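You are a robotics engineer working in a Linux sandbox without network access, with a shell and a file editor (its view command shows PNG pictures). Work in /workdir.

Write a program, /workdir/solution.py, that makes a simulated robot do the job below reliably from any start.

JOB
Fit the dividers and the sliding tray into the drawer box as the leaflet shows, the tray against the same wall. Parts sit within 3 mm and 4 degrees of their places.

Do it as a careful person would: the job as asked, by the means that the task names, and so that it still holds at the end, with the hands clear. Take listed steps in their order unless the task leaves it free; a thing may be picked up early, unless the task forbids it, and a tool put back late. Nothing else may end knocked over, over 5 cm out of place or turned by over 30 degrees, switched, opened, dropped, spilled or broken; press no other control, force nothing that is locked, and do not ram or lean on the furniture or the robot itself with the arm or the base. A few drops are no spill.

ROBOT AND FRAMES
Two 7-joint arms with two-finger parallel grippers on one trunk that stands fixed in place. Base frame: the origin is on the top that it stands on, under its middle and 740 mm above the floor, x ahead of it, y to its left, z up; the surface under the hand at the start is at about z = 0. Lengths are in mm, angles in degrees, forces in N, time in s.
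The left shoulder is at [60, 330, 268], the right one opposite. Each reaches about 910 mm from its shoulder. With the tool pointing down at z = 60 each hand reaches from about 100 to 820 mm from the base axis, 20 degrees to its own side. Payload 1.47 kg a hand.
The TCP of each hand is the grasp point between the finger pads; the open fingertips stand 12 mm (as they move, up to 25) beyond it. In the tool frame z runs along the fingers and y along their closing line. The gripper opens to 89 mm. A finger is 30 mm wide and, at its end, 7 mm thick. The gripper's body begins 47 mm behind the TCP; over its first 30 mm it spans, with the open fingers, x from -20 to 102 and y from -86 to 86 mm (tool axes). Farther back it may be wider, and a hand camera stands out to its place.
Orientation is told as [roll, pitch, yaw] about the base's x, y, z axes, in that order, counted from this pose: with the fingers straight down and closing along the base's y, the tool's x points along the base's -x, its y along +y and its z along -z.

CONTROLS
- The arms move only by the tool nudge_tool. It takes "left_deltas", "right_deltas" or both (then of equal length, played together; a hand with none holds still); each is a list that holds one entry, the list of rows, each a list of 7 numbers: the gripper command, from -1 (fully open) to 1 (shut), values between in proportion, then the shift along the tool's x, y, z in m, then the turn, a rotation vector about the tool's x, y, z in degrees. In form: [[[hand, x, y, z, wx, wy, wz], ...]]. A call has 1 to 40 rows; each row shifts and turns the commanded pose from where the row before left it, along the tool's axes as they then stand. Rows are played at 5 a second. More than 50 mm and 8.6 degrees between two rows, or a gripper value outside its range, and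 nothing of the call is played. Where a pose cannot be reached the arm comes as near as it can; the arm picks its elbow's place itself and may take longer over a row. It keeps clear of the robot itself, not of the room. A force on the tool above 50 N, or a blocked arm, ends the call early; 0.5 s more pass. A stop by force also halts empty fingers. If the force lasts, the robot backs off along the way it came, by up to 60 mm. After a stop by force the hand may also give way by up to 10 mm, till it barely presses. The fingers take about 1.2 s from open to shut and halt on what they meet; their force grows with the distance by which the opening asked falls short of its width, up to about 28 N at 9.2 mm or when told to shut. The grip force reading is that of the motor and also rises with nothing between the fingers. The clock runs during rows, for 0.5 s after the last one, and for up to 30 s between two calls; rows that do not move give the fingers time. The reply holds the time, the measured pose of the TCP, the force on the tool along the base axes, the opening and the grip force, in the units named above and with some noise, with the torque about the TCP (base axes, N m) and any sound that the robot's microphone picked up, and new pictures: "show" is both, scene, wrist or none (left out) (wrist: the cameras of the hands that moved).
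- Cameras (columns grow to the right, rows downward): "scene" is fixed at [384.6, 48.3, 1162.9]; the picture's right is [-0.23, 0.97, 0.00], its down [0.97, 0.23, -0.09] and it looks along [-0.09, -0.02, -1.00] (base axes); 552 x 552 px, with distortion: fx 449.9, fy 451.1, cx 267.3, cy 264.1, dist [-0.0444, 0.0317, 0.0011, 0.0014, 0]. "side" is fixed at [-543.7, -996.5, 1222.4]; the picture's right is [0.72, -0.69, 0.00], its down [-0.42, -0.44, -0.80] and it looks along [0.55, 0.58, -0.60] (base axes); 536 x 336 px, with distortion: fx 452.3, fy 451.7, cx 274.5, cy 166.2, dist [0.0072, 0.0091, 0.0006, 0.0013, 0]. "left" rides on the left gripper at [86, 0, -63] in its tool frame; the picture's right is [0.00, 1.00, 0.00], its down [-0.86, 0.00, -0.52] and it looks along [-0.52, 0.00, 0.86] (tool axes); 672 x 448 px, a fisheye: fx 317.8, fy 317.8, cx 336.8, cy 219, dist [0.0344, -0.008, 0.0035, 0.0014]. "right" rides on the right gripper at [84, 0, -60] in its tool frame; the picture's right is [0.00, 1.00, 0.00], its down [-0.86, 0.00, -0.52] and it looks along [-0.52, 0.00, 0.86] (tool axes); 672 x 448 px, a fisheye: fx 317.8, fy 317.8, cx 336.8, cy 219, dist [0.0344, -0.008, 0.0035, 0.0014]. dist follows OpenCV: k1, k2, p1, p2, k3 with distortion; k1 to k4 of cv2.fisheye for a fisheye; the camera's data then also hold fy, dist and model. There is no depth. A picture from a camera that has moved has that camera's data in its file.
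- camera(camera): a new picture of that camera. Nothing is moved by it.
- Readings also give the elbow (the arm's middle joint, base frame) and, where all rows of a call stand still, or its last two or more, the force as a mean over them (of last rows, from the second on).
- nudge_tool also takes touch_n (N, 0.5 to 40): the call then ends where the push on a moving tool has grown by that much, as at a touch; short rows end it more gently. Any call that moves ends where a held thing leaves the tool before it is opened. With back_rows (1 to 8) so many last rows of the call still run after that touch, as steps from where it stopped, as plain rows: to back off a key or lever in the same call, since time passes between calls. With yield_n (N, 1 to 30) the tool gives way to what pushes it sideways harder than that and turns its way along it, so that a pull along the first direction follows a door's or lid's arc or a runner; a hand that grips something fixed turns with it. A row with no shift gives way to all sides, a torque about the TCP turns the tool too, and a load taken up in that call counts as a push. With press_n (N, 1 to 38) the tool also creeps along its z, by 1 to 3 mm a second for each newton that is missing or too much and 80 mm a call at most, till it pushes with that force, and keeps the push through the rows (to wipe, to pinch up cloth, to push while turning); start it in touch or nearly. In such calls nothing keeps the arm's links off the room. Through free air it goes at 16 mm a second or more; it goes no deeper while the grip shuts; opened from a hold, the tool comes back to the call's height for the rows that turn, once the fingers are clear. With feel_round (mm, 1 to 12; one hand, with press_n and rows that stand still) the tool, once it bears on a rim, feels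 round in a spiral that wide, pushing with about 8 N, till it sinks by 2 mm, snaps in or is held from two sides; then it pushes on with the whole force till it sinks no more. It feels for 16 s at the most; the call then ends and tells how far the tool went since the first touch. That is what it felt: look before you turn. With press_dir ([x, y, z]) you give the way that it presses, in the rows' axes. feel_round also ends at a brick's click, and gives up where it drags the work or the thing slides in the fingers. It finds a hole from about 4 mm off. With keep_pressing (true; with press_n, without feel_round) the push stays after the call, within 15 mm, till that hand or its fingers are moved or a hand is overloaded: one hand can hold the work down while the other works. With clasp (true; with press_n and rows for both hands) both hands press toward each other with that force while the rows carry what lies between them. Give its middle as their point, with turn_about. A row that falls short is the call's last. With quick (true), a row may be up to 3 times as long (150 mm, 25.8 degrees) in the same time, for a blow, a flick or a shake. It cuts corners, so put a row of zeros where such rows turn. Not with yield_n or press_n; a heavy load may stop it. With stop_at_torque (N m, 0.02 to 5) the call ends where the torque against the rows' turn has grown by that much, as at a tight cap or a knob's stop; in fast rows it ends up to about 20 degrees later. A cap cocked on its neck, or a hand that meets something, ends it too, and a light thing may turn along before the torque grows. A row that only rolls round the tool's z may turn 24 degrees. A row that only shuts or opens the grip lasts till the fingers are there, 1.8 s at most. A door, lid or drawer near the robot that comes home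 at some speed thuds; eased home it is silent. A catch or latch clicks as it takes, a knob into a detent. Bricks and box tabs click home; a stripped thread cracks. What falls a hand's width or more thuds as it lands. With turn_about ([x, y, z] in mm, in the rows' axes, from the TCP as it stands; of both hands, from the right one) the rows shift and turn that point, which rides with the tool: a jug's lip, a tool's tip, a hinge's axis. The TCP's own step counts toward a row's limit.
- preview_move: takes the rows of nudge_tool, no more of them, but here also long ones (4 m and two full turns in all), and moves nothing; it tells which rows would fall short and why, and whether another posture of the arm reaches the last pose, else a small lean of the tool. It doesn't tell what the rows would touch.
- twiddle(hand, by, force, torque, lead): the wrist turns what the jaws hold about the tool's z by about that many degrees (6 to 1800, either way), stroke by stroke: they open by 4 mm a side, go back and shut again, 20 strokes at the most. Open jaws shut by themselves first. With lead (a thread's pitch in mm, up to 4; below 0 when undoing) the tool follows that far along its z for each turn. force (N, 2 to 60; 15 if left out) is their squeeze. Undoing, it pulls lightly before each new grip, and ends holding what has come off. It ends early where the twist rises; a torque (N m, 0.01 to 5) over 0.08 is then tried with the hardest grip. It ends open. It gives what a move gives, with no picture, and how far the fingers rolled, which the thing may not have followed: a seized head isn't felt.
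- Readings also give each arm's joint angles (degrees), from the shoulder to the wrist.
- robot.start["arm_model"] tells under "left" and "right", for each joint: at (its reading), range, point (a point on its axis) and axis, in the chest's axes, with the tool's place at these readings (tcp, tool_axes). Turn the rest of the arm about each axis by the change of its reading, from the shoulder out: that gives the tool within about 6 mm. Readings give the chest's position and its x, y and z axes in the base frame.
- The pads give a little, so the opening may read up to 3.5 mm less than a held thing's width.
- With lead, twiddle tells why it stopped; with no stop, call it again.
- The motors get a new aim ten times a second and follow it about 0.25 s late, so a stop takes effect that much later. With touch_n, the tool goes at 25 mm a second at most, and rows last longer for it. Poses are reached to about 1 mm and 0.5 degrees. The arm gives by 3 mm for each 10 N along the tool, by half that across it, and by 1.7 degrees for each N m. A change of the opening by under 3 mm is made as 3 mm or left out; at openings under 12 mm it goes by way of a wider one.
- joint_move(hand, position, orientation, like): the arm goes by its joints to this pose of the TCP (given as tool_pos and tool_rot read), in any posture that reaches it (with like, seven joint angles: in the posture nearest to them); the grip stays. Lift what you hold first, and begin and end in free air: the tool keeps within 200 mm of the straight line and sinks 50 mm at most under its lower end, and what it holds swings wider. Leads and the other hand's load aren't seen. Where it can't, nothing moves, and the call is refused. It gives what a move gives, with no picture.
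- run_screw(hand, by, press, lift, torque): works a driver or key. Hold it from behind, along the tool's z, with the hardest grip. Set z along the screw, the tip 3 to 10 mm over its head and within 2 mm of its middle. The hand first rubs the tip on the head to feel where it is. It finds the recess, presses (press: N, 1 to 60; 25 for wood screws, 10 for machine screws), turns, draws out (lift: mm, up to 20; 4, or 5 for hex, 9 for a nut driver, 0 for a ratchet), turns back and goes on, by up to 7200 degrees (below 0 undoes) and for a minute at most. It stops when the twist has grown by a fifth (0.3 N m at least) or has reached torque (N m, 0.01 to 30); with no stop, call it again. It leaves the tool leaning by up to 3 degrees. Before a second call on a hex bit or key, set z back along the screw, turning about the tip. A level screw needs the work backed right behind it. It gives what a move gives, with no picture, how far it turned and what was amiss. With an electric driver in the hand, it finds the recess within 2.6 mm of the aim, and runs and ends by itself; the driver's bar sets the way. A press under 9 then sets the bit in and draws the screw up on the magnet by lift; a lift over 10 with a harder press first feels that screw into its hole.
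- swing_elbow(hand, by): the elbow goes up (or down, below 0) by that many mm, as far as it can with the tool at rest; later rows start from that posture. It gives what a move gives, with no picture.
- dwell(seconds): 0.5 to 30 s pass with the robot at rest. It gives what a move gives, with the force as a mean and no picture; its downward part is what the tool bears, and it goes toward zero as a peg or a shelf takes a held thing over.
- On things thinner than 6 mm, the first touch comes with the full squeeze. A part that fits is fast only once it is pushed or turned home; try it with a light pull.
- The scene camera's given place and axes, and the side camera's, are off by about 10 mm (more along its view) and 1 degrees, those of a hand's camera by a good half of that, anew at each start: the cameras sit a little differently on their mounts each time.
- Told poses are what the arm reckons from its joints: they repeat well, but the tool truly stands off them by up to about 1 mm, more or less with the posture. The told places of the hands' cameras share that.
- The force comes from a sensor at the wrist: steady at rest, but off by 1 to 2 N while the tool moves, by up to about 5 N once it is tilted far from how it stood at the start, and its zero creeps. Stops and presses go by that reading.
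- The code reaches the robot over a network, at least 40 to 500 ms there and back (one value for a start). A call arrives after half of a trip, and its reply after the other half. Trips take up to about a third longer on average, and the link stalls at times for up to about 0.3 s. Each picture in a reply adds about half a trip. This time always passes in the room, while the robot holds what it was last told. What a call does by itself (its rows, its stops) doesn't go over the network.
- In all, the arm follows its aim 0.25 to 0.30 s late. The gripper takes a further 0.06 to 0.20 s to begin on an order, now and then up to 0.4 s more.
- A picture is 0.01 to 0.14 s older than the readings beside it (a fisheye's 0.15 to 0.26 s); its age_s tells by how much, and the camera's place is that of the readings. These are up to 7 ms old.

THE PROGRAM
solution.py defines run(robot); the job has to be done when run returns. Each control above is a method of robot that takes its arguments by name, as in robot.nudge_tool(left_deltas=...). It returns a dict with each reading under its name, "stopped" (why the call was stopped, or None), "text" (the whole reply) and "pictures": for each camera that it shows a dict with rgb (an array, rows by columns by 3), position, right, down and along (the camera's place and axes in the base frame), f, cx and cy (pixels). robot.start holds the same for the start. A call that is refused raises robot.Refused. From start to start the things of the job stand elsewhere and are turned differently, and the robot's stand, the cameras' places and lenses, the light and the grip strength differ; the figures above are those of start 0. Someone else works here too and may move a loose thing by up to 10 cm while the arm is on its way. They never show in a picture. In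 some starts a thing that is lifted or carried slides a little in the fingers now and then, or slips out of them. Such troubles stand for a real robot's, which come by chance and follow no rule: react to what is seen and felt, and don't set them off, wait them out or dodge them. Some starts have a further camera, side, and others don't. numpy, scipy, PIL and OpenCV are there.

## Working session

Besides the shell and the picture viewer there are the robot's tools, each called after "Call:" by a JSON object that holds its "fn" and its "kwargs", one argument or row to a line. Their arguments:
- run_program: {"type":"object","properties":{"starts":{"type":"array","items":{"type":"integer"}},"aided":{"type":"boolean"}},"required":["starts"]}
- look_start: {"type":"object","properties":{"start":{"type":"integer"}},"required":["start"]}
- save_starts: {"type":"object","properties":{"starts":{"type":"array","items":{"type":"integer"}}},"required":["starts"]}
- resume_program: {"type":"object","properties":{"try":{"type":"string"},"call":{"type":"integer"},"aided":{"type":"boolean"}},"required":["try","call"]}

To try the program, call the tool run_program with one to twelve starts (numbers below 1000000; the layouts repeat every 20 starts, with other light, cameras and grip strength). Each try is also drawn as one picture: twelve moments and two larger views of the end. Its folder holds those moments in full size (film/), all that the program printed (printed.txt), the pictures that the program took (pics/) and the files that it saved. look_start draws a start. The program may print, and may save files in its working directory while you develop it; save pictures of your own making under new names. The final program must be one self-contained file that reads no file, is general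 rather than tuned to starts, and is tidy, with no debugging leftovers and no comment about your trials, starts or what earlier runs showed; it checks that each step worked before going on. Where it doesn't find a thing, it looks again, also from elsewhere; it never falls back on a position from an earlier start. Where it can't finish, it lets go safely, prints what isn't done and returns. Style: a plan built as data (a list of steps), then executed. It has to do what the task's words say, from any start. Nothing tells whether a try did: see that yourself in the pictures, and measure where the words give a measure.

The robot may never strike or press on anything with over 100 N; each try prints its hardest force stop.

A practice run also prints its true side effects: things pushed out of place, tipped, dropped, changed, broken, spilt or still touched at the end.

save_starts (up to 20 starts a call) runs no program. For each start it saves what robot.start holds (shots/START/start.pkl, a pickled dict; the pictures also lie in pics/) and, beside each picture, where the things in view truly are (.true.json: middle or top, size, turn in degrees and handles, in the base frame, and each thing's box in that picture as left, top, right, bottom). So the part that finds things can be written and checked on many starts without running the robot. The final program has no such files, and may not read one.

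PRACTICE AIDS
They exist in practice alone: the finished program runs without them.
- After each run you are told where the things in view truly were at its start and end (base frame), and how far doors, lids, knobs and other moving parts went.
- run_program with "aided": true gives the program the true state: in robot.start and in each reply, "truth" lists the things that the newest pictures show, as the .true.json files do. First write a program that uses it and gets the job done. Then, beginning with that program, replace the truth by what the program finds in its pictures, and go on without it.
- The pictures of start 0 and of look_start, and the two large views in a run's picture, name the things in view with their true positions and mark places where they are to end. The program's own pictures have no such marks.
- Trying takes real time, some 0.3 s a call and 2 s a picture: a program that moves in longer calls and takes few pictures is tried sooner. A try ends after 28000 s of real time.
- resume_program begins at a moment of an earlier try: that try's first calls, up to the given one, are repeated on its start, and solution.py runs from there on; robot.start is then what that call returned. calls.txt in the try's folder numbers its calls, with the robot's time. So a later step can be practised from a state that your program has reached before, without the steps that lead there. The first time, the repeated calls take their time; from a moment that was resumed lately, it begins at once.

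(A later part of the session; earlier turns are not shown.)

View /workdir/tmp/m.png

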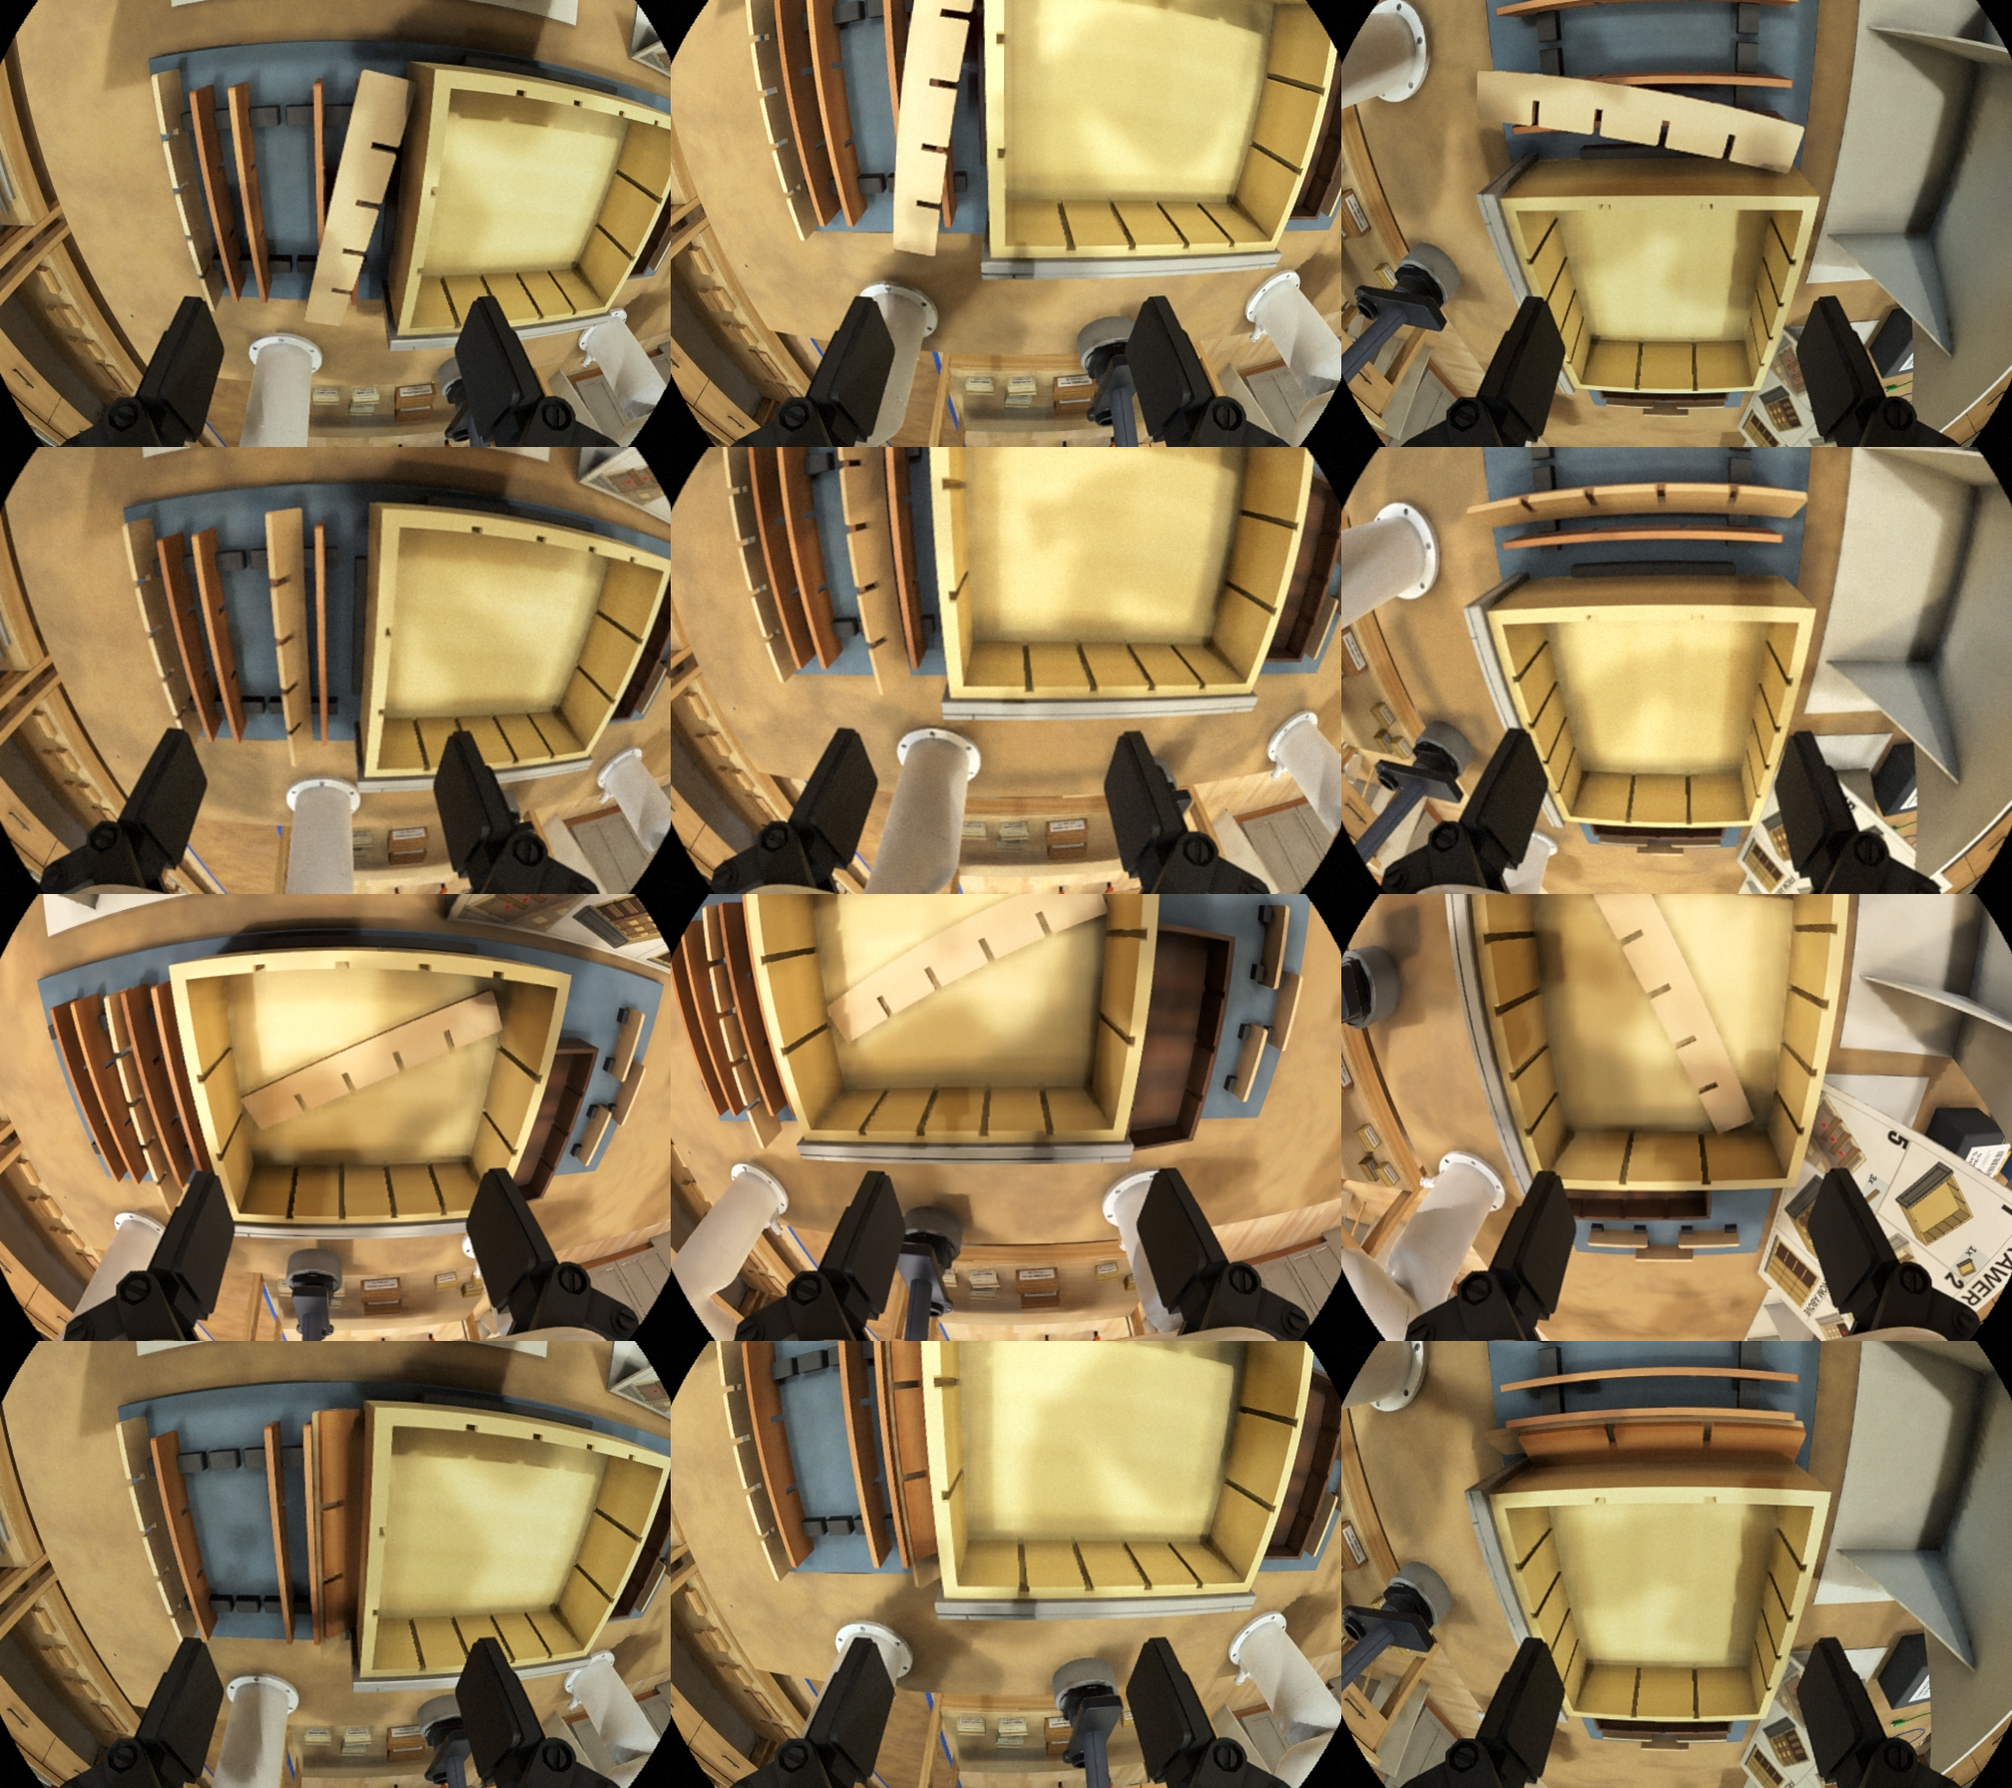

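```bash
cd /workdir && ls runs | sed 's/_start.*//' | sort | uniq -c | tr '\n' ' '; echo; for f in $(grep -l -i "left the tool" runs/0{0,1}[0-9]_*/log.txt runs/00*/printed.txt 2>/dev/null| grep -v '/014_' | sort -u); do echo "## $f"; grep -n -i -B4 "left the tool" $f | cut -c1-210 | head -12; grep -A3 "^DROP" $f | cut -c1-200 | grep -v "  \."; grep "  lies" $f | cut -c1-170; done
```

```text
      1 002       1 003       1 004       1 005      12 006       3 007      12 008       1 009       1 010       6 011      12 012      12 013      12 014       1 015 
## runs/006_start10/printed.txt
51- l to [371. 315.  89.] err [ 1.5 -0.5  1.8] [0. 0. 0.] f [0.5 0.1 0. ] tq [0.   0.08 0.  ] gap 20.1 t 91.4  
52- l to [371. 315.  62.] err [0.9 0.3 1.7] [0.  0.1 0. ] f [ 0.3  0.  -0.1] tq [0.01 0.05 0.  ] gap 20.1 t 93.8  
53- l to [371. 315.  62.] err [1.  0.2 1.7] [0.  0.1 0. ] f [ 0.2 -0.1  0.2] tq [ 0.02  0.01 -0.01] gap 6.0 t 96.0  
54- l to [371. 315.  87.] err [ 0.7 -0.1  1.7] [0. 0. 0.] f [ 0.5  0.3 -0.5] tq [-0.03  0.08  0.  ] gap 6.0 t 97.6  
55:lift l to [371.  315.  176.7] err [  0.4  -0.4 -65.1] [0. 0. 0.] f [ 0.3 -0.2 -0.1] tq [0.04 0.04 0.  ] gap 0.0 t 98.4 stopped in row 1 (left hand): the held thing left the tool; the commanded pose is now th
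## runs/006_start18/printed.txt
51- l to [371. 365.  89.] err [ 0.1 -0.3 -0.6] [-0.  -0.2 -0.1] f [ 0.   0.  -0.1] tq [-0.01  0.    0.  ] gap 19.9 t 93.6  
52- l to [371. 365.  62.] err [-0.2  0.2 -0.5] [-0.  -0.1 -0.1] f [-0.3 -0.1 -0.1] tq [ 0.01 -0.05  0.  ] gap 19.9 t 96.0  
53- l to [371. 365.  62.] err [-0.1  0.2 -0.5] [-0.  -0.1 -0.1] f [-0.4  0.  -0.1] tq [ 0.   -0.07  0.  ] gap 5.9 t 98.3  
54- l to [371. 365.  87.] err [0.6 0.3 0.3] [-0.  -0.2 -0.1] f [-0.4  0.1  0. ] tq [-0.03 -0.07  0.  ] gap 4.3 t 100.0  
55:lift l to [371.  365.  174.5] err [ -0.6   0.  -65.6] [-0.  -0.2 -0.1] f [-1.4  0.1  0. ] tq [-0.02 -0.19 -0.01] gap 0.0 t 101.0 stopped in row 1 (left hand): the held thing left the tool; the commanded pose
--
86- l to [371. 257.  62.] err [-0.7  0.4 -0.2] [0. 0. 0.] f [-0.2  0.  -0.3] tq [ 0.01 -0.05  0.01] gap 5.9 t 151.1  
87- l to [371. 257.  87.] err [-0.6 -0.1 -0.5] [0. 0. 0.] f [-0.5  0.1 -0.8] tq [-0.02 -0.07  0.  ] gap 5.9 t 152.8  
88-lift l to [371.  257.  174.8] err [-1.3 -0.1 -0.1] [0. 0. 0.] f [-0.2 -0.3 -1.1] tq [ 0.05 -0.03  0.01] gap 5.9 t 154.6  
89-  REL lift cross divider [ 0.3 -0.1 27.7] 0.0 0 [125.0, 170.0] gap 5.9 27.4
90: l to [379.8 -60.  174.8] err [ -5.6 176.6  -0.4] [0.2 0.  0. ] f [-0.3 -0.1 -0.4] tq [ 0.01 -0.05  0.  ] gap 0.0 t 156.3 stopped in row 4 (left hand): the held thing left the tool; the commanded pose is now
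## runs/006_start5/printed.txt
30-  SRC {'name': 'long divider', 'centre': [371.0, 451.0, 35.0], 'size': [288.0, 6.0, 45.0], 'yaw': 0.0, 'tilt': 0, 'foot_top_z': [12.0, 57.0]}
31- l to [371. 451.  89.] err [-1.3 -0.6  0. ] [0. 0. 0.] f [-0.2  0.   0. ] tq [-0.01 -0.04  0.  ] gap 19.9 t 55.8  
32- l to [371. 451.  62.] err [-0.7 -0.6  0.4] [0. 0. 0.] f [-0.3  0.1  0.2] tq [-0.01 -0.06  0.  ] gap 19.9 t 58.1  
33- l to [371. 451.  62.] err [-0.7 -0.6  0.4] [0. 0. 0.] f [-0.5  0.2  0.2] tq [-0.01 -0.07  0.01] gap 6.1 t 60.2  
34: l to [371. 451.  87.] err [-1.2 -0.5  0.2] [0. 0. 0.] f [-0.2 -0.1  0. ] tq [ 0.01 -0.04  0.  ] gap 0.0 t 61.8 stopped in row 4 (left hand): the held thing left the tool; the commanded pose is now the measu
## runs/006_start7/printed.txt
90- l to [371. 307.  89.] err [-0.5 -0.5 -0.3] [-0.1 -0.1 -0.2] f [ 0.2  0.  -0.2] tq [-0.02  0.02  0.01] gap 20.0 t 161.0  
91- l to [371. 307.  62.] err [-0.4 -0.2 -0.2] [-0.1 -0.1 -0.2] f [-0.2  0.1 -0.1] tq [-0.06 -0.04  0.01] gap 20.0 t 163.5  
92- l to [371. 307.  62.] err [-0.4 -0.1 -0.2] [-0.1 -0.1 -0.2] f [-0.2  0.3 -0.1] tq [-0.07 -0.04  0.01] gap 6.0 t 165.8  
93- l to [371. 307.  87.] err [-0.5 -0.3 -0.2] [-0.1 -0.1 -0.2] f [-0.2 -0.1 -0.5] tq [-0.03 -0.03  0.02] gap 0.0 t 167.6  
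94:lift l to [371.  307.  174.8] err [ -0.5  -0.5 -74. ] [-0.1 -0.1 -0.2] f [-0.3  0.3 -0.4] tq [-0.07 -0.05  0.  ] gap 0.0 t 168.6 stopped in row 1 (left hand): the held thing left the tool; the commanded pose
--
179-  BOTTOM 28.60000000000001
180-grip r to [451.9 100.  176.9] err [-0.1  0.1  0.8] [ 0.1  -0.01  0.1 ] f [ 4.2 -1.6 -8. ] tq [-0.19 -0.75 -1.44] gap 44.5 t 312.9  
181-after r to [451.9 100.  190. ] err [-0.6  0.1  0.2] [ 0.3  -0.03  0.3 ] f [ 4.  -0.6 -8.3] tq [-0.06 -0.79 -1.32] gap 43.2 t 314.4  
182-  END {'name': 'tray divider', 'centre': [474.0, -77.0, 27.0], 'size': [93.0, 6.0, 30.0], 'yaw': 15.0, 'tilt': 0, 'foot_top_z': [12.0, 42.0]}
183: r to [ 407.5 -264.   190. ] err [ 30.4 230.9  -2.7] [ 0.21  0.94 56.3 ] f [-0.3 -0.2 -0.3] tq [ 0.03 -0.04  0.  ] gap 19.6 t 316.4 stopped in row 5 (right hand): the held thing left the tool; the commanded
## runs/008_start100/log.txt
126-  . l [369.42 321.32  88.94   0.     0.   180.01] err [-0.32 -0.12  0.06  0.1  -0.1  -0.01] f [ 0.2  0.3 -0.1] [-0.03  0.04 -0.01] gap 14.00 t 143.20  
127-  . l [369.26 321.26  72.91   0.05  -0.05 180.  ] err [-0.26 -0.26  0.59  0.05 -0.05 -0.  ] f [-0.1  0.4 -0.1] [-0.05  0.    0.  ] gap 14.00 t 144.90  
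128-  . l [369.13 321.13  73.21   0.08  -0.08 180.  ] err [-0.13 -0.03  0.29  0.02 -0.02 -0.  ] f [ 0.   0.2 -0.1] [-0.03  0.    0.  ] gap 5.90 t 146.60 PIC 
129-held [369.42 321.32  57.     0.     0.   179.97] 1.00 0.00 [ 0.   -0.    0.    0.    0.   -0.03] [ -0.45  -0.25 -16.5   -0.1    0.1   -0.03]
130:  . l [369.06 321.12  98.35   0.09  -0.09 180.  ] err [ 0.54  0.28  0.15  0.01  0.09 -0.  ] f [ 0.   0.4 -0.2] [-0.06  0.01 -0.02] gap 0.00 t 148.20  stopped in row 4 (left hand): the held thing left the to
--
153-  . l [369.05 321.69  88.94   0.     0.   180.  ] err [-0.35  0.01  0.26  0.    0.    0.2 ] f [ 0.1  0.1 -0.1] [-0.01  0.02 -0.01] gap 14.40 t 163.00  
154-  . l [368.88 321.7   72.81   0.     0.   180.1 ] err [ 0.52 -0.2  -0.41  0.    0.    0.1 ] f [0.  0.4 0. ] [-0.06  0.01 -0.01] gap 14.40 t 164.70  
155-  . l [369.14 321.6   72.61   0.     0.   180.15] err [ 0.26 -0.1  -0.21  0.    0.    0.05] f [ 0.1  0.2 -0.1] [-0.04  0.01 -0.02] gap 5.90 t 166.40 PIC 
156-held [369.05 321.69  57.     0.     0.   180.1 ] 1.00 0.00 [0.  0.  0.  0.  0.  0.1] [  0.35  -0.19 -15.4    0.     0.    -0.1 ]
157:  . l [369.27 321.55  97.5    0.     0.   180.18] err [0.03 0.25 0.3  0.   0.   0.02] f [ 0.1  0.2 -0.2] [-0.02  0.02 -0.01] gap 0.00 t 168.00  stopped in row 4 (left hand): the held thing left the tool; th
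--
DROP cross divider [369.6 321.4  98.5   0.1   0.  180. ] from [369.06 321.12  73.35   0.09  -0.09 180.  ]
--
DROP cross divider [369.3 321.8  97.8   0.    0.  180.2] from [369.27 321.55  72.5    0.     0.   180.18]
--
DROP cross divider [369.7 321.7  98.4   0.1   0.1 180. ] from [368.93 321.37  72.84   0.01  -0.04 180.12]
--
DROP cross divider [369.7 464.6  87.   -0.1  -0.1 180. ] from [369.17 464.43  61.72  -0.09  -0.09 180.03]
  lies {'name': 'cross divider', 'centre': [371.0, 321.0, 35.0], 'size': [248.0, 6.0, 45.0], 'yaw': 0.0, 'tilt': 0, 'foot_top_z': [12.0, 57.0]}
  lies {'name': 'cross divider', 'centre': [371.0, 357.0, 35.0], 'size': [248.0, 6.0, 45.0], 'yaw': 0.0, 'tilt': 0, 'foot_top_z': [12.0, 57.0]}
  lies {'name': 'cross divider', 'centre': [371.0, 429.0, 35.0], 'size': [248.0, 6.0, 45.0], 'yaw': 0.0, 'tilt': 0, 'foot_top_z': [12.0, 57.0]}
  lies {'name': 'cross divider', 'centre': [371.0, 465.0, 35.0], 'size': [248.0, 6.0, 45.0], 'yaw': 0.0, 'tilt': 0, 'foot_top_z': [12.0, 57.0]}
  lies {'name': 'cross divider', 'centre': [370.0, 321.0, 35.0], 'size': [248.0, 6.0, 45.0], 'yaw': 0.0, 'tilt': 0, 'foot_top_z': [12.0, 57.0]}
  lies {'name': 'cross divider', 'centre': [371.0, 357.0, 35.0], 'size': [248.0, 6.0, 45.0], 'yaw': 0.0, 'tilt': 0, 'foot_top_z': [12.0, 57.0]}
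  lies {'name': 'cross divider', 'centre': [371.0, 429.0, 35.0], 'size': [248.0, 6.0, 45.0], 'yaw': 0.0, 'tilt': 0, 'foot_top_z': [12.0, 57.0]}
  lies {'name': 'cross divider', 'centre': [371.0, 465.0, 35.0], 'size': [248.0, 6.0, 45.0], 'yaw': 0.0, 'tilt': 0, 'foot_top_z': [12.0, 57.0]}
  lies {'name': 'cross divider', 'centre': [370.0, 321.0, 35.0], 'size': [248.0, 6.0, 45.0], 'yaw': 0.0, 'tilt': 0, 'foot_top_z': [12.0, 57.0]}
  lies {'name': 'cross divider', 'centre': [371.0, 357.0, 35.0], 'size': [248.0, 6.0, 45.0], 'yaw': 0.0, 'tilt': 0, 'foot_top_z': [12.0, 57.0]}
  lies {'name': 'cross divider', 'centre': [371.0, 429.0, 35.0], 'size': [248.0, 6.0, 45.0], 'yaw': 0.0, 'tilt': 0, 'foot_top_z': [12.0, 57.0]}
  lies {'name': 'cross divider', 'centre': [371.0, 465.0, 35.0], 'size': [248.0, 6.0, 45.0], 'yaw': 0.0, 'tilt': 0, 'foot_top_z': [12.0, 57.0]}
  lies {'name': 'cross divider', 'centre': [381.0, 40.0, 43.0], 'size': [248.0, 6.0, 45.0], 'yaw': 0.0, 'tilt': 0, 'foot_top_z': [20.0, 65.0]}
  lies {'name': 'cross divider', 'centre': [381.0, 96.0, 43.0], 'size': [248.0, 6.0, 45.0], 'yaw': 0.0, 'tilt': 0, 'foot_top_z': [20.0, 65.0]}
  lies {'name': 'cross divider', 'centre': [381.0, 152.0, 43.0], 'size': [248.0, 6.0, 45.0], 'yaw': 0.0, 'tilt': 0, 'foot_top_z': [20.0, 65.0]}
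  lies {'name': 'cross divider', 'centre': [370.0, 465.0, 35.0], 'size': [248.0, 6.0, 45.0], 'yaw': 0.0, 'tilt': 0, 'foot_top_z': [12.0, 57.0]}
## runs/008_start102/log.txt
108-  . l [369.81 270.33  72.66  -0.05   0.   179.91] err [ 0.19 -0.13  0.04 -0.05  0.    0.09] f [ 0.3  0.  -0.3] [ 0.01  0.04 -0.01] gap 14.00 t 124.80  
109-  . l [369.9  270.26  72.68  -0.08   0.   179.95] err [-0.1  -0.06 -0.28 -0.02  0.    0.05] f [ 0.1 -0.2 -0.4] [ 0.06  0.02 -0.03] gap 6.00 t 126.70 PIC 
110-held [370.12 269.62  57.     0.     0.   179.99] 1.00 0.00 [ 0.   -0.63  0.    0.    0.    0.17] [ -0.32   0.6  -15.4    0.1    0.    -0.01]
111-  . l [369.85 270.23  97.54  -0.09   0.   179.98] err [-0.05 -0.43 -0.24 -0.01  0.    0.02] f [ 0.2  0.1 -0.8] [-0.01  0.04 -0.01] gap 6.00 t 128.40  
112:  . l [369.83 270.02 188.4   -0.09   0.   179.99] err [-0.43  0.28 -1.2  -0.01  0.1   0.11] f [ 0.2  0.2 -0.6] [-0.02  0.04 -0.01] gap 0.00 t 129.90  stopped in row 4 (left hand): the held thing left the to
--
263-  . l [369.89 414.47  87.19   0.09   0.   179.9 ] err [ 0.01 -0.27 -0.49  0.01  0.    0.  ] f [ 0.   0.4 -1. ] [-0.06  0.    0.  ] gap 6.00 t 263.90  
264-  . l [369.9  414.34 178.2    0.09   0.   179.9 ] err [-0.5  -0.04  0.2  -0.09  0.    0.  ] f [ 0.1 -0.2 -1.1] [ 0.02  0.02 -0.02] gap 6.00 t 265.40  
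265-TRUE host sliding tray [371.0, -171.0, 30.0] -90.00
266-TRUE host drawer box [371.0, 74.0, 62.0] -90.00
267:  . l [422.42 158.94 178.2    0.1    0.   179.9 ] err [-20.62  97.46  -0.2   -0.3   -0.1    0.1 ] f [ 0.1  0.  -0.6] [0.   0.02 0.  ] gap 0.00 t 267.20 PIC stopped in row 6 (left hand): the held thing left 
DROP cross divider [369.4 270.3 187.2  -0.1   0.1 180.1] from [369.85 270.23  72.54  -0.09   0.   179.98]
--
DROP cross divider [401.8 256.4 178.   -0.2  -0.1 180. ] from [369.89 414.47  62.19   0.09   0.   179.9 ]
  lies {'name': 'cross divider', 'centre': [372.0, 271.0, 35.0], 'size': [248.0, 6.0, 45.0], 'yaw': 0.0, 'tilt': 0, 'foot_top_z': [12.0, 57.0]}
  lies {'name': 'cross divider', 'centre': [371.0, 307.0, 35.0], 'size': [248.0, 6.0, 45.0], 'yaw': 0.0, 'tilt': 0, 'foot_top_z': [12.0, 57.0]}
  lies {'name': 'cross divider', 'centre': [371.0, 379.0, 35.0], 'size': [248.0, 6.0, 45.0], 'yaw': 0.0, 'tilt': 0, 'foot_top_z': [12.0, 57.0]}
  lies {'name': 'cross divider', 'centre': [371.0, 415.0, 35.0], 'size': [248.0, 6.0, 45.0], 'yaw': 0.0, 'tilt': 0, 'foot_top_z': [12.0, 57.0]}
  lies {'name': 'cross divider', 'centre': [382.0, -9.0, 102.0], 'size': [248.0, 6.0, 45.0], 'yaw': 0.0, 'tilt': 3, 'foot_top_z': [73.0, 130.0]}
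  lies {'name': 'cross divider', 'centre': [381.0, 46.0, 92.0], 'size': [248.0, 6.0, 45.0], 'yaw': 0.0, 'tilt': 2, 'foot_top_z': [65.0, 120.0]}
  lies {'name': 'cross divider', 'centre': [381.0, 102.0, 83.0], 'size': [248.0, 6.0, 45.0], 'yaw': 0.0, 'tilt': 3, 'foot_top_z': [55.0, 111.0]}
  lies {'name': 'cross divider', 'centre': [389.0, 334.0, 49.0], 'size': [248.0, 6.0, 45.0], 'yaw': 0.0, 'tilt': 0, 'foot_top_z': [26.0, 71.0]}
## runs/008_start103/log.txt
98-  . l [370.67 193.52  86.62   0.     0.09 180.19] err [ 0.23  0.58 -0.02  0.    0.01  0.01] f [-0.3 -0.1 -0.6] [ 0.01 -0.05  0.  ] gap 6.10 t 118.80  
99-  . l [370.78 193.81 177.6    0.     0.09 180.2 ] err [-0.48  0.09 -0.1   0.    0.01  0.  ] f [-0.1  0.5 -0.1] [-0.08 -0.05 -0.01] gap 6.10 t 120.60  
100-TRUE host sliding tray [371.0, -321.0, 30.0] -90.00
101-TRUE host drawer box [371.0, -76.0, 62.0] -90.00
102:  . l [ 339.75 -137.95  177.6     0.      0.1    90.26] err [ 20.95 226.65  -0.6    0.1   -0.    61.54] f [ 0.   0.5 -0.5] [-0.08  0.   -0.02] gap 0.00 t 122.30 PIC stopped in row 4 (left hand): the held th
DROP long divider [360.7  88.7 177.    0.1   0.1 151.8] from [370.67 193.52  61.62   0.     0.09 180.19]
  lies {'name': 'long divider', 'centre': [364.0, 168.0, 46.0], 'size': [288.0, 6.0, 45.0], 'yaw': 0.0, 'tilt': 35, 'foot_top_z': [26.0, 66.0]}
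  lies {'name': 'long divider', 'centre': [371.0, 301.0, 35.0], 'size': [288.0, 6.0, 45.0], 'yaw': 0.0, 'tilt': 0, 'foot_top_z': [12.0, 57.0]}
## runs/012_start114/log.txt
106-  . l [369.46 401.17  85.13  -0.09   0.09 180.01] err [ 0.44 -0.17  0.07 -0.01  0.01 -0.01] f [-0.1 -0.2 -0.4] [ 0.03 -0.02  0.01] gap 6.00 t 109.00  
107-  . l [369.68 401.09 182.2   -0.09   0.09 180.  ] err [-0.88 -0.69  0.2  -0.01  0.01 -0.  ] f [ 0.2 -0.2 -0.3] [0.03 0.02 0.01] gap 6.00 t 110.40  
108-TRUE host sliding tray [371.0, -221.0, 30.0] -90.00
109-TRUE host drawer box [371.0, 24.0, 62.0] -90.00
110:  . l [420.01 -19.32 182.2   -0.1    0.1   90.07] err [ 1.09 -0.38  0.6  -0.1   0.2   0.13] f [0.3 0.1 0.1] [-0.02  0.03  0.02] gap 0.00 t 114.10 PIC stopped in row 17 (left hand): the held thing left the t
DROP long divider [421.1 -19.7 182.8  -0.2   0.3  90.2] from [369.46 401.17  60.13  -0.09   0.09 180.01]
  lies {'name': 'long divider', 'centre': [341.0, 23.0, 43.0], 'size': [288.0, 6.0, 45.0], 'yaw': -90.0, 'tilt': 0, 'foot_top_z': [20.0, 65.0]}
  lies {'name': 'long divider', 'centre': [407.0, 24.0, 43.0], 'size': [288.0, 6.0, 45.0], 'yaw': -72.0, 'tilt': 0, 'foot_top_z': [20.0, 65.0]}
## runs/012_start116/log.txt
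40-TRUE host sliding tray [371.0, -221.0, 30.0] -90.00
41-TRUE host drawer box [371.0, 24.0, 62.0] -90.00
42-  . l [342.06 -23.35 182.1    0.1    0.    90.  ] err [-1.36 -0.75 -0.8  -0.1   0.3  -0.4 ] f [ 0.1 -0.1 -0.3] [0.01 0.02 0.  ] gap 6.00 t 53.60 PIC 
43-host box [381.67  24.29 103.87   0.     0.     0.04] 0.88 0.90 [ 0.19  0.28 -0.13  0.    0.   -0.02]
44:  . l [342.2   24.44 170.1    0.1    0.    89.98] err [-1.1  -0.14  0.1   0.    0.1   0.12] f [ 0.2 -0.2  0. ] [0.03 0.04 0.  ] gap 0.00 t 54.90  stopped in row 3 (left hand): the held thing left the tool; t
--
568-  . l [371.57 400.27  59.86   0.05   0.15 180.03] err [-0.47 -0.27 -0.36  0.15  0.15  0.07] f [-0.7 -0.8 -0.4] [ 0.12 -0.11  0.  ] gap 19.90 t 490.90  
569-  . l [371.33 400.14  59.68   0.12   0.22 180.07] err [-0.13  0.16 -0.28 -0.53 -0.22 -0.07] f [-0.6  1.6 -0.1] [ 0.19 -0.11 -0.1 ] gap 6.00 t 492.70 PIC 
570-held [371.23 399.77  57.     0.     0.   179.92] 1.00 0.00 [ 0.   -0.57  0.    0.    0.   -0.05] [-0.03  0.55 -2.4   0.4   0.   -0.08]
571-  . l [371.27 400.22  84.54  -0.14   0.11 180.03] err [ 0.53 -0.32  0.06 -0.06 -0.11  0.07] f [-0.6 -0.7 -1. ] [ 0.11 -0.1  -0.01] gap 6.00 t 494.20  
572:  . l [371.53 400.06 181.4   -0.17   0.06 180.07] err [-0.23  0.34 -0.1   0.07 -0.06  0.13] f [-0.7 -0.6 -0.4] [ 0.1  -0.1  -0.01] gap 0.00 t 495.80  stopped in row 4 (left hand): the held thing left the to
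DROP long divider [341.1  24.3 170.2   0.1   0.1  90.1] from [370.16 292.64  60.     0.09   0.   179.96]
--
DROP long divider [371.3 400.4 181.3  -0.1   0.  180.2] from [371.27 400.22  59.54  -0.14   0.11 180.03]
  lies {'name': 'long divider', 'centre': [341.0, 7.0, 86.0], 'size': [288.0, 6.0, 45.0], 'yaw': -90.0, 'tilt': 18, 'foot_top_z': [19.0, 152.0]}
  lies {'name': 'long divider', 'centre': [371.0, 401.0, 35.0], 'size': [288.0, 6.0, 45.0], 'yaw': 0.0, 'tilt': 0, 'foot_top_z': [12.0, 57.0]}
  lies {'name': 'long divider', 'centre': [324.0, 10.0, 67.0], 'size': [288.0, 6.0, 45.0], 'yaw': -91.0, 'tilt': 90, 'foot_top_z': [20.0, 114.0]}
  lies {'name': 'long divider', 'centre': [371.0, 401.0, 35.0], 'size': [288.0, 6.0, 45.0], 'yaw': 0.0, 'tilt': 0, 'foot_top_z': [12.0, 57.0]}
## runs/012_start123/log.txt
183-  . l [371.28 120.7   88.94   0.     0.   179.96] err [-0.28  0.5   0.26 -0.1  -0.1   0.04] f [0.  0.1 0. ] [-0.02  0.01  0.  ] gap 14.10 t 190.70  
184-  . l [371.14 120.95  71.81  -0.05  -0.05 179.98] err [ 0.26 -0.55 -0.41 -0.05 -0.05  0.02] f [-0.1  0.2  0.1] [-0.03 -0.01  0.01] gap 14.10 t 192.40  
185-  . l [371.27 120.68  71.61  -0.08  -0.08 179.99] err [ 0.13 -0.28 -0.21 -0.02 -0.02  0.01] f [0.  0.2 0.1] [-0.03  0.    0.01] gap 6.10 t 194.10 PIC 
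186-held [371.28 120.13  57.     0.     0.   179.86] 1.00 0.00 [ 0.   -0.57  0.    0.    0.   -0.1 ] [  0.1    0.3  -14.4    0.1    0.1   -0.14]
187:  . l [371.33 120.54  96.5   -0.09  -0.09 180.  ] err [-0.33  0.26  0.1   0.09  0.09  0.  ] f [0.1 0.2 0. ] [-0.03  0.    0.  ] gap 0.00 t 195.90  stopped in row 4 (left hand): the held thing left the tool;
--
211-  . l [370.65 121.14  71.81   0.    -0.15 179.94] err [ 0.25 -0.34 -0.11  0.   -0.15  0.16] f [0.2 0.2 0. ] [-0.03  0.03  0.02] gap 13.70 t 212.80  
212-  . l [370.78 120.97  71.76   0.    -0.22 180.02] err [ 0.12 -0.17 -0.06  0.   -0.08  0.08] f [0.3 0.1 0. ] [-0.04  0.    0.01] gap 6.10 t 214.80 PIC 
213-held [370.71 120.86  57.     0.     0.   179.89] 1.00 0.00 [ 0.   -0.12  0.    0.    0.    0.01] [  0.12  -0.06 -14.7   -0.     0.3   -0.21]
214-  . l [370.84 120.89  96.73   0.    -0.26 180.06] err [-0.44  0.41 -0.03  0.   -0.04  0.04] f [ 0.1  0.1 -0.3] [-0.01  0.01  0.01] gap 6.10 t 216.40  
215:  . l [370.62 121.09 193.7    0.    -0.28 180.08] err [-0.32  0.21  0.4   0.   -0.02  0.02] f [0.1 0.2 0. ] [-0.03  0.01  0.03] gap 0.00 t 218.30  stopped in row 4 (left hand): the held thing left the tool;
DROP cross divider [371.  120.8  96.6   0.    0.  180. ] from [371.33 120.54  71.5   -0.09  -0.09 180.  ]
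--
DROP cross divider [370.3 121.3 194.1   0.   -0.3 180.1] from [370.84 120.89  71.73   0.    -0.26 180.06]
  lies {'name': 'cross divider', 'centre': [370.0, 121.0, 35.0], 'size': [248.0, 6.0, 45.0], 'yaw': 0.0, 'tilt': 0, 'foot_top_z': [12.0, 57.0]}
  lies {'name': 'cross divider', 'centre': [371.0, 157.0, 35.0], 'size': [248.0, 6.0, 45.0], 'yaw': 0.0, 'tilt': 0, 'foot_top_z': [12.0, 57.0]}
  lies {'name': 'cross divider', 'centre': [371.0, 229.0, 35.0], 'size': [248.0, 6.0, 45.0], 'yaw': 0.0, 'tilt': 0, 'foot_top_z': [12.0, 57.0]}
  lies {'name': 'cross divider', 'centre': [371.0, 265.0, 35.0], 'size': [248.0, 6.0, 45.0], 'yaw': 0.0, 'tilt': 0, 'foot_top_z': [12.0, 57.0]}
  lies {'name': 'cross divider', 'centre': [370.0, 121.0, 35.0], 'size': [248.0, 6.0, 45.0], 'yaw': 0.0, 'tilt': 0, 'foot_top_z': [12.0, 57.0]}
  lies {'name': 'cross divider', 'centre': [371.0, 157.0, 35.0], 'size': [248.0, 6.0, 45.0], 'yaw': 0.0, 'tilt': 0, 'foot_top_z': [12.0, 57.0]}
  lies {'name': 'cross divider', 'centre': [371.0, 229.0, 35.0], 'size': [248.0, 6.0, 45.0], 'yaw': 0.0, 'tilt': 0, 'foot_top_z': [12.0, 57.0]}
  lies {'name': 'cross divider', 'centre': [371.0, 265.0, 35.0], 'size': [248.0, 6.0, 45.0], 'yaw': 0.0, 'tilt': 0, 'foot_top_z': [12.0, 57.0]}
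```

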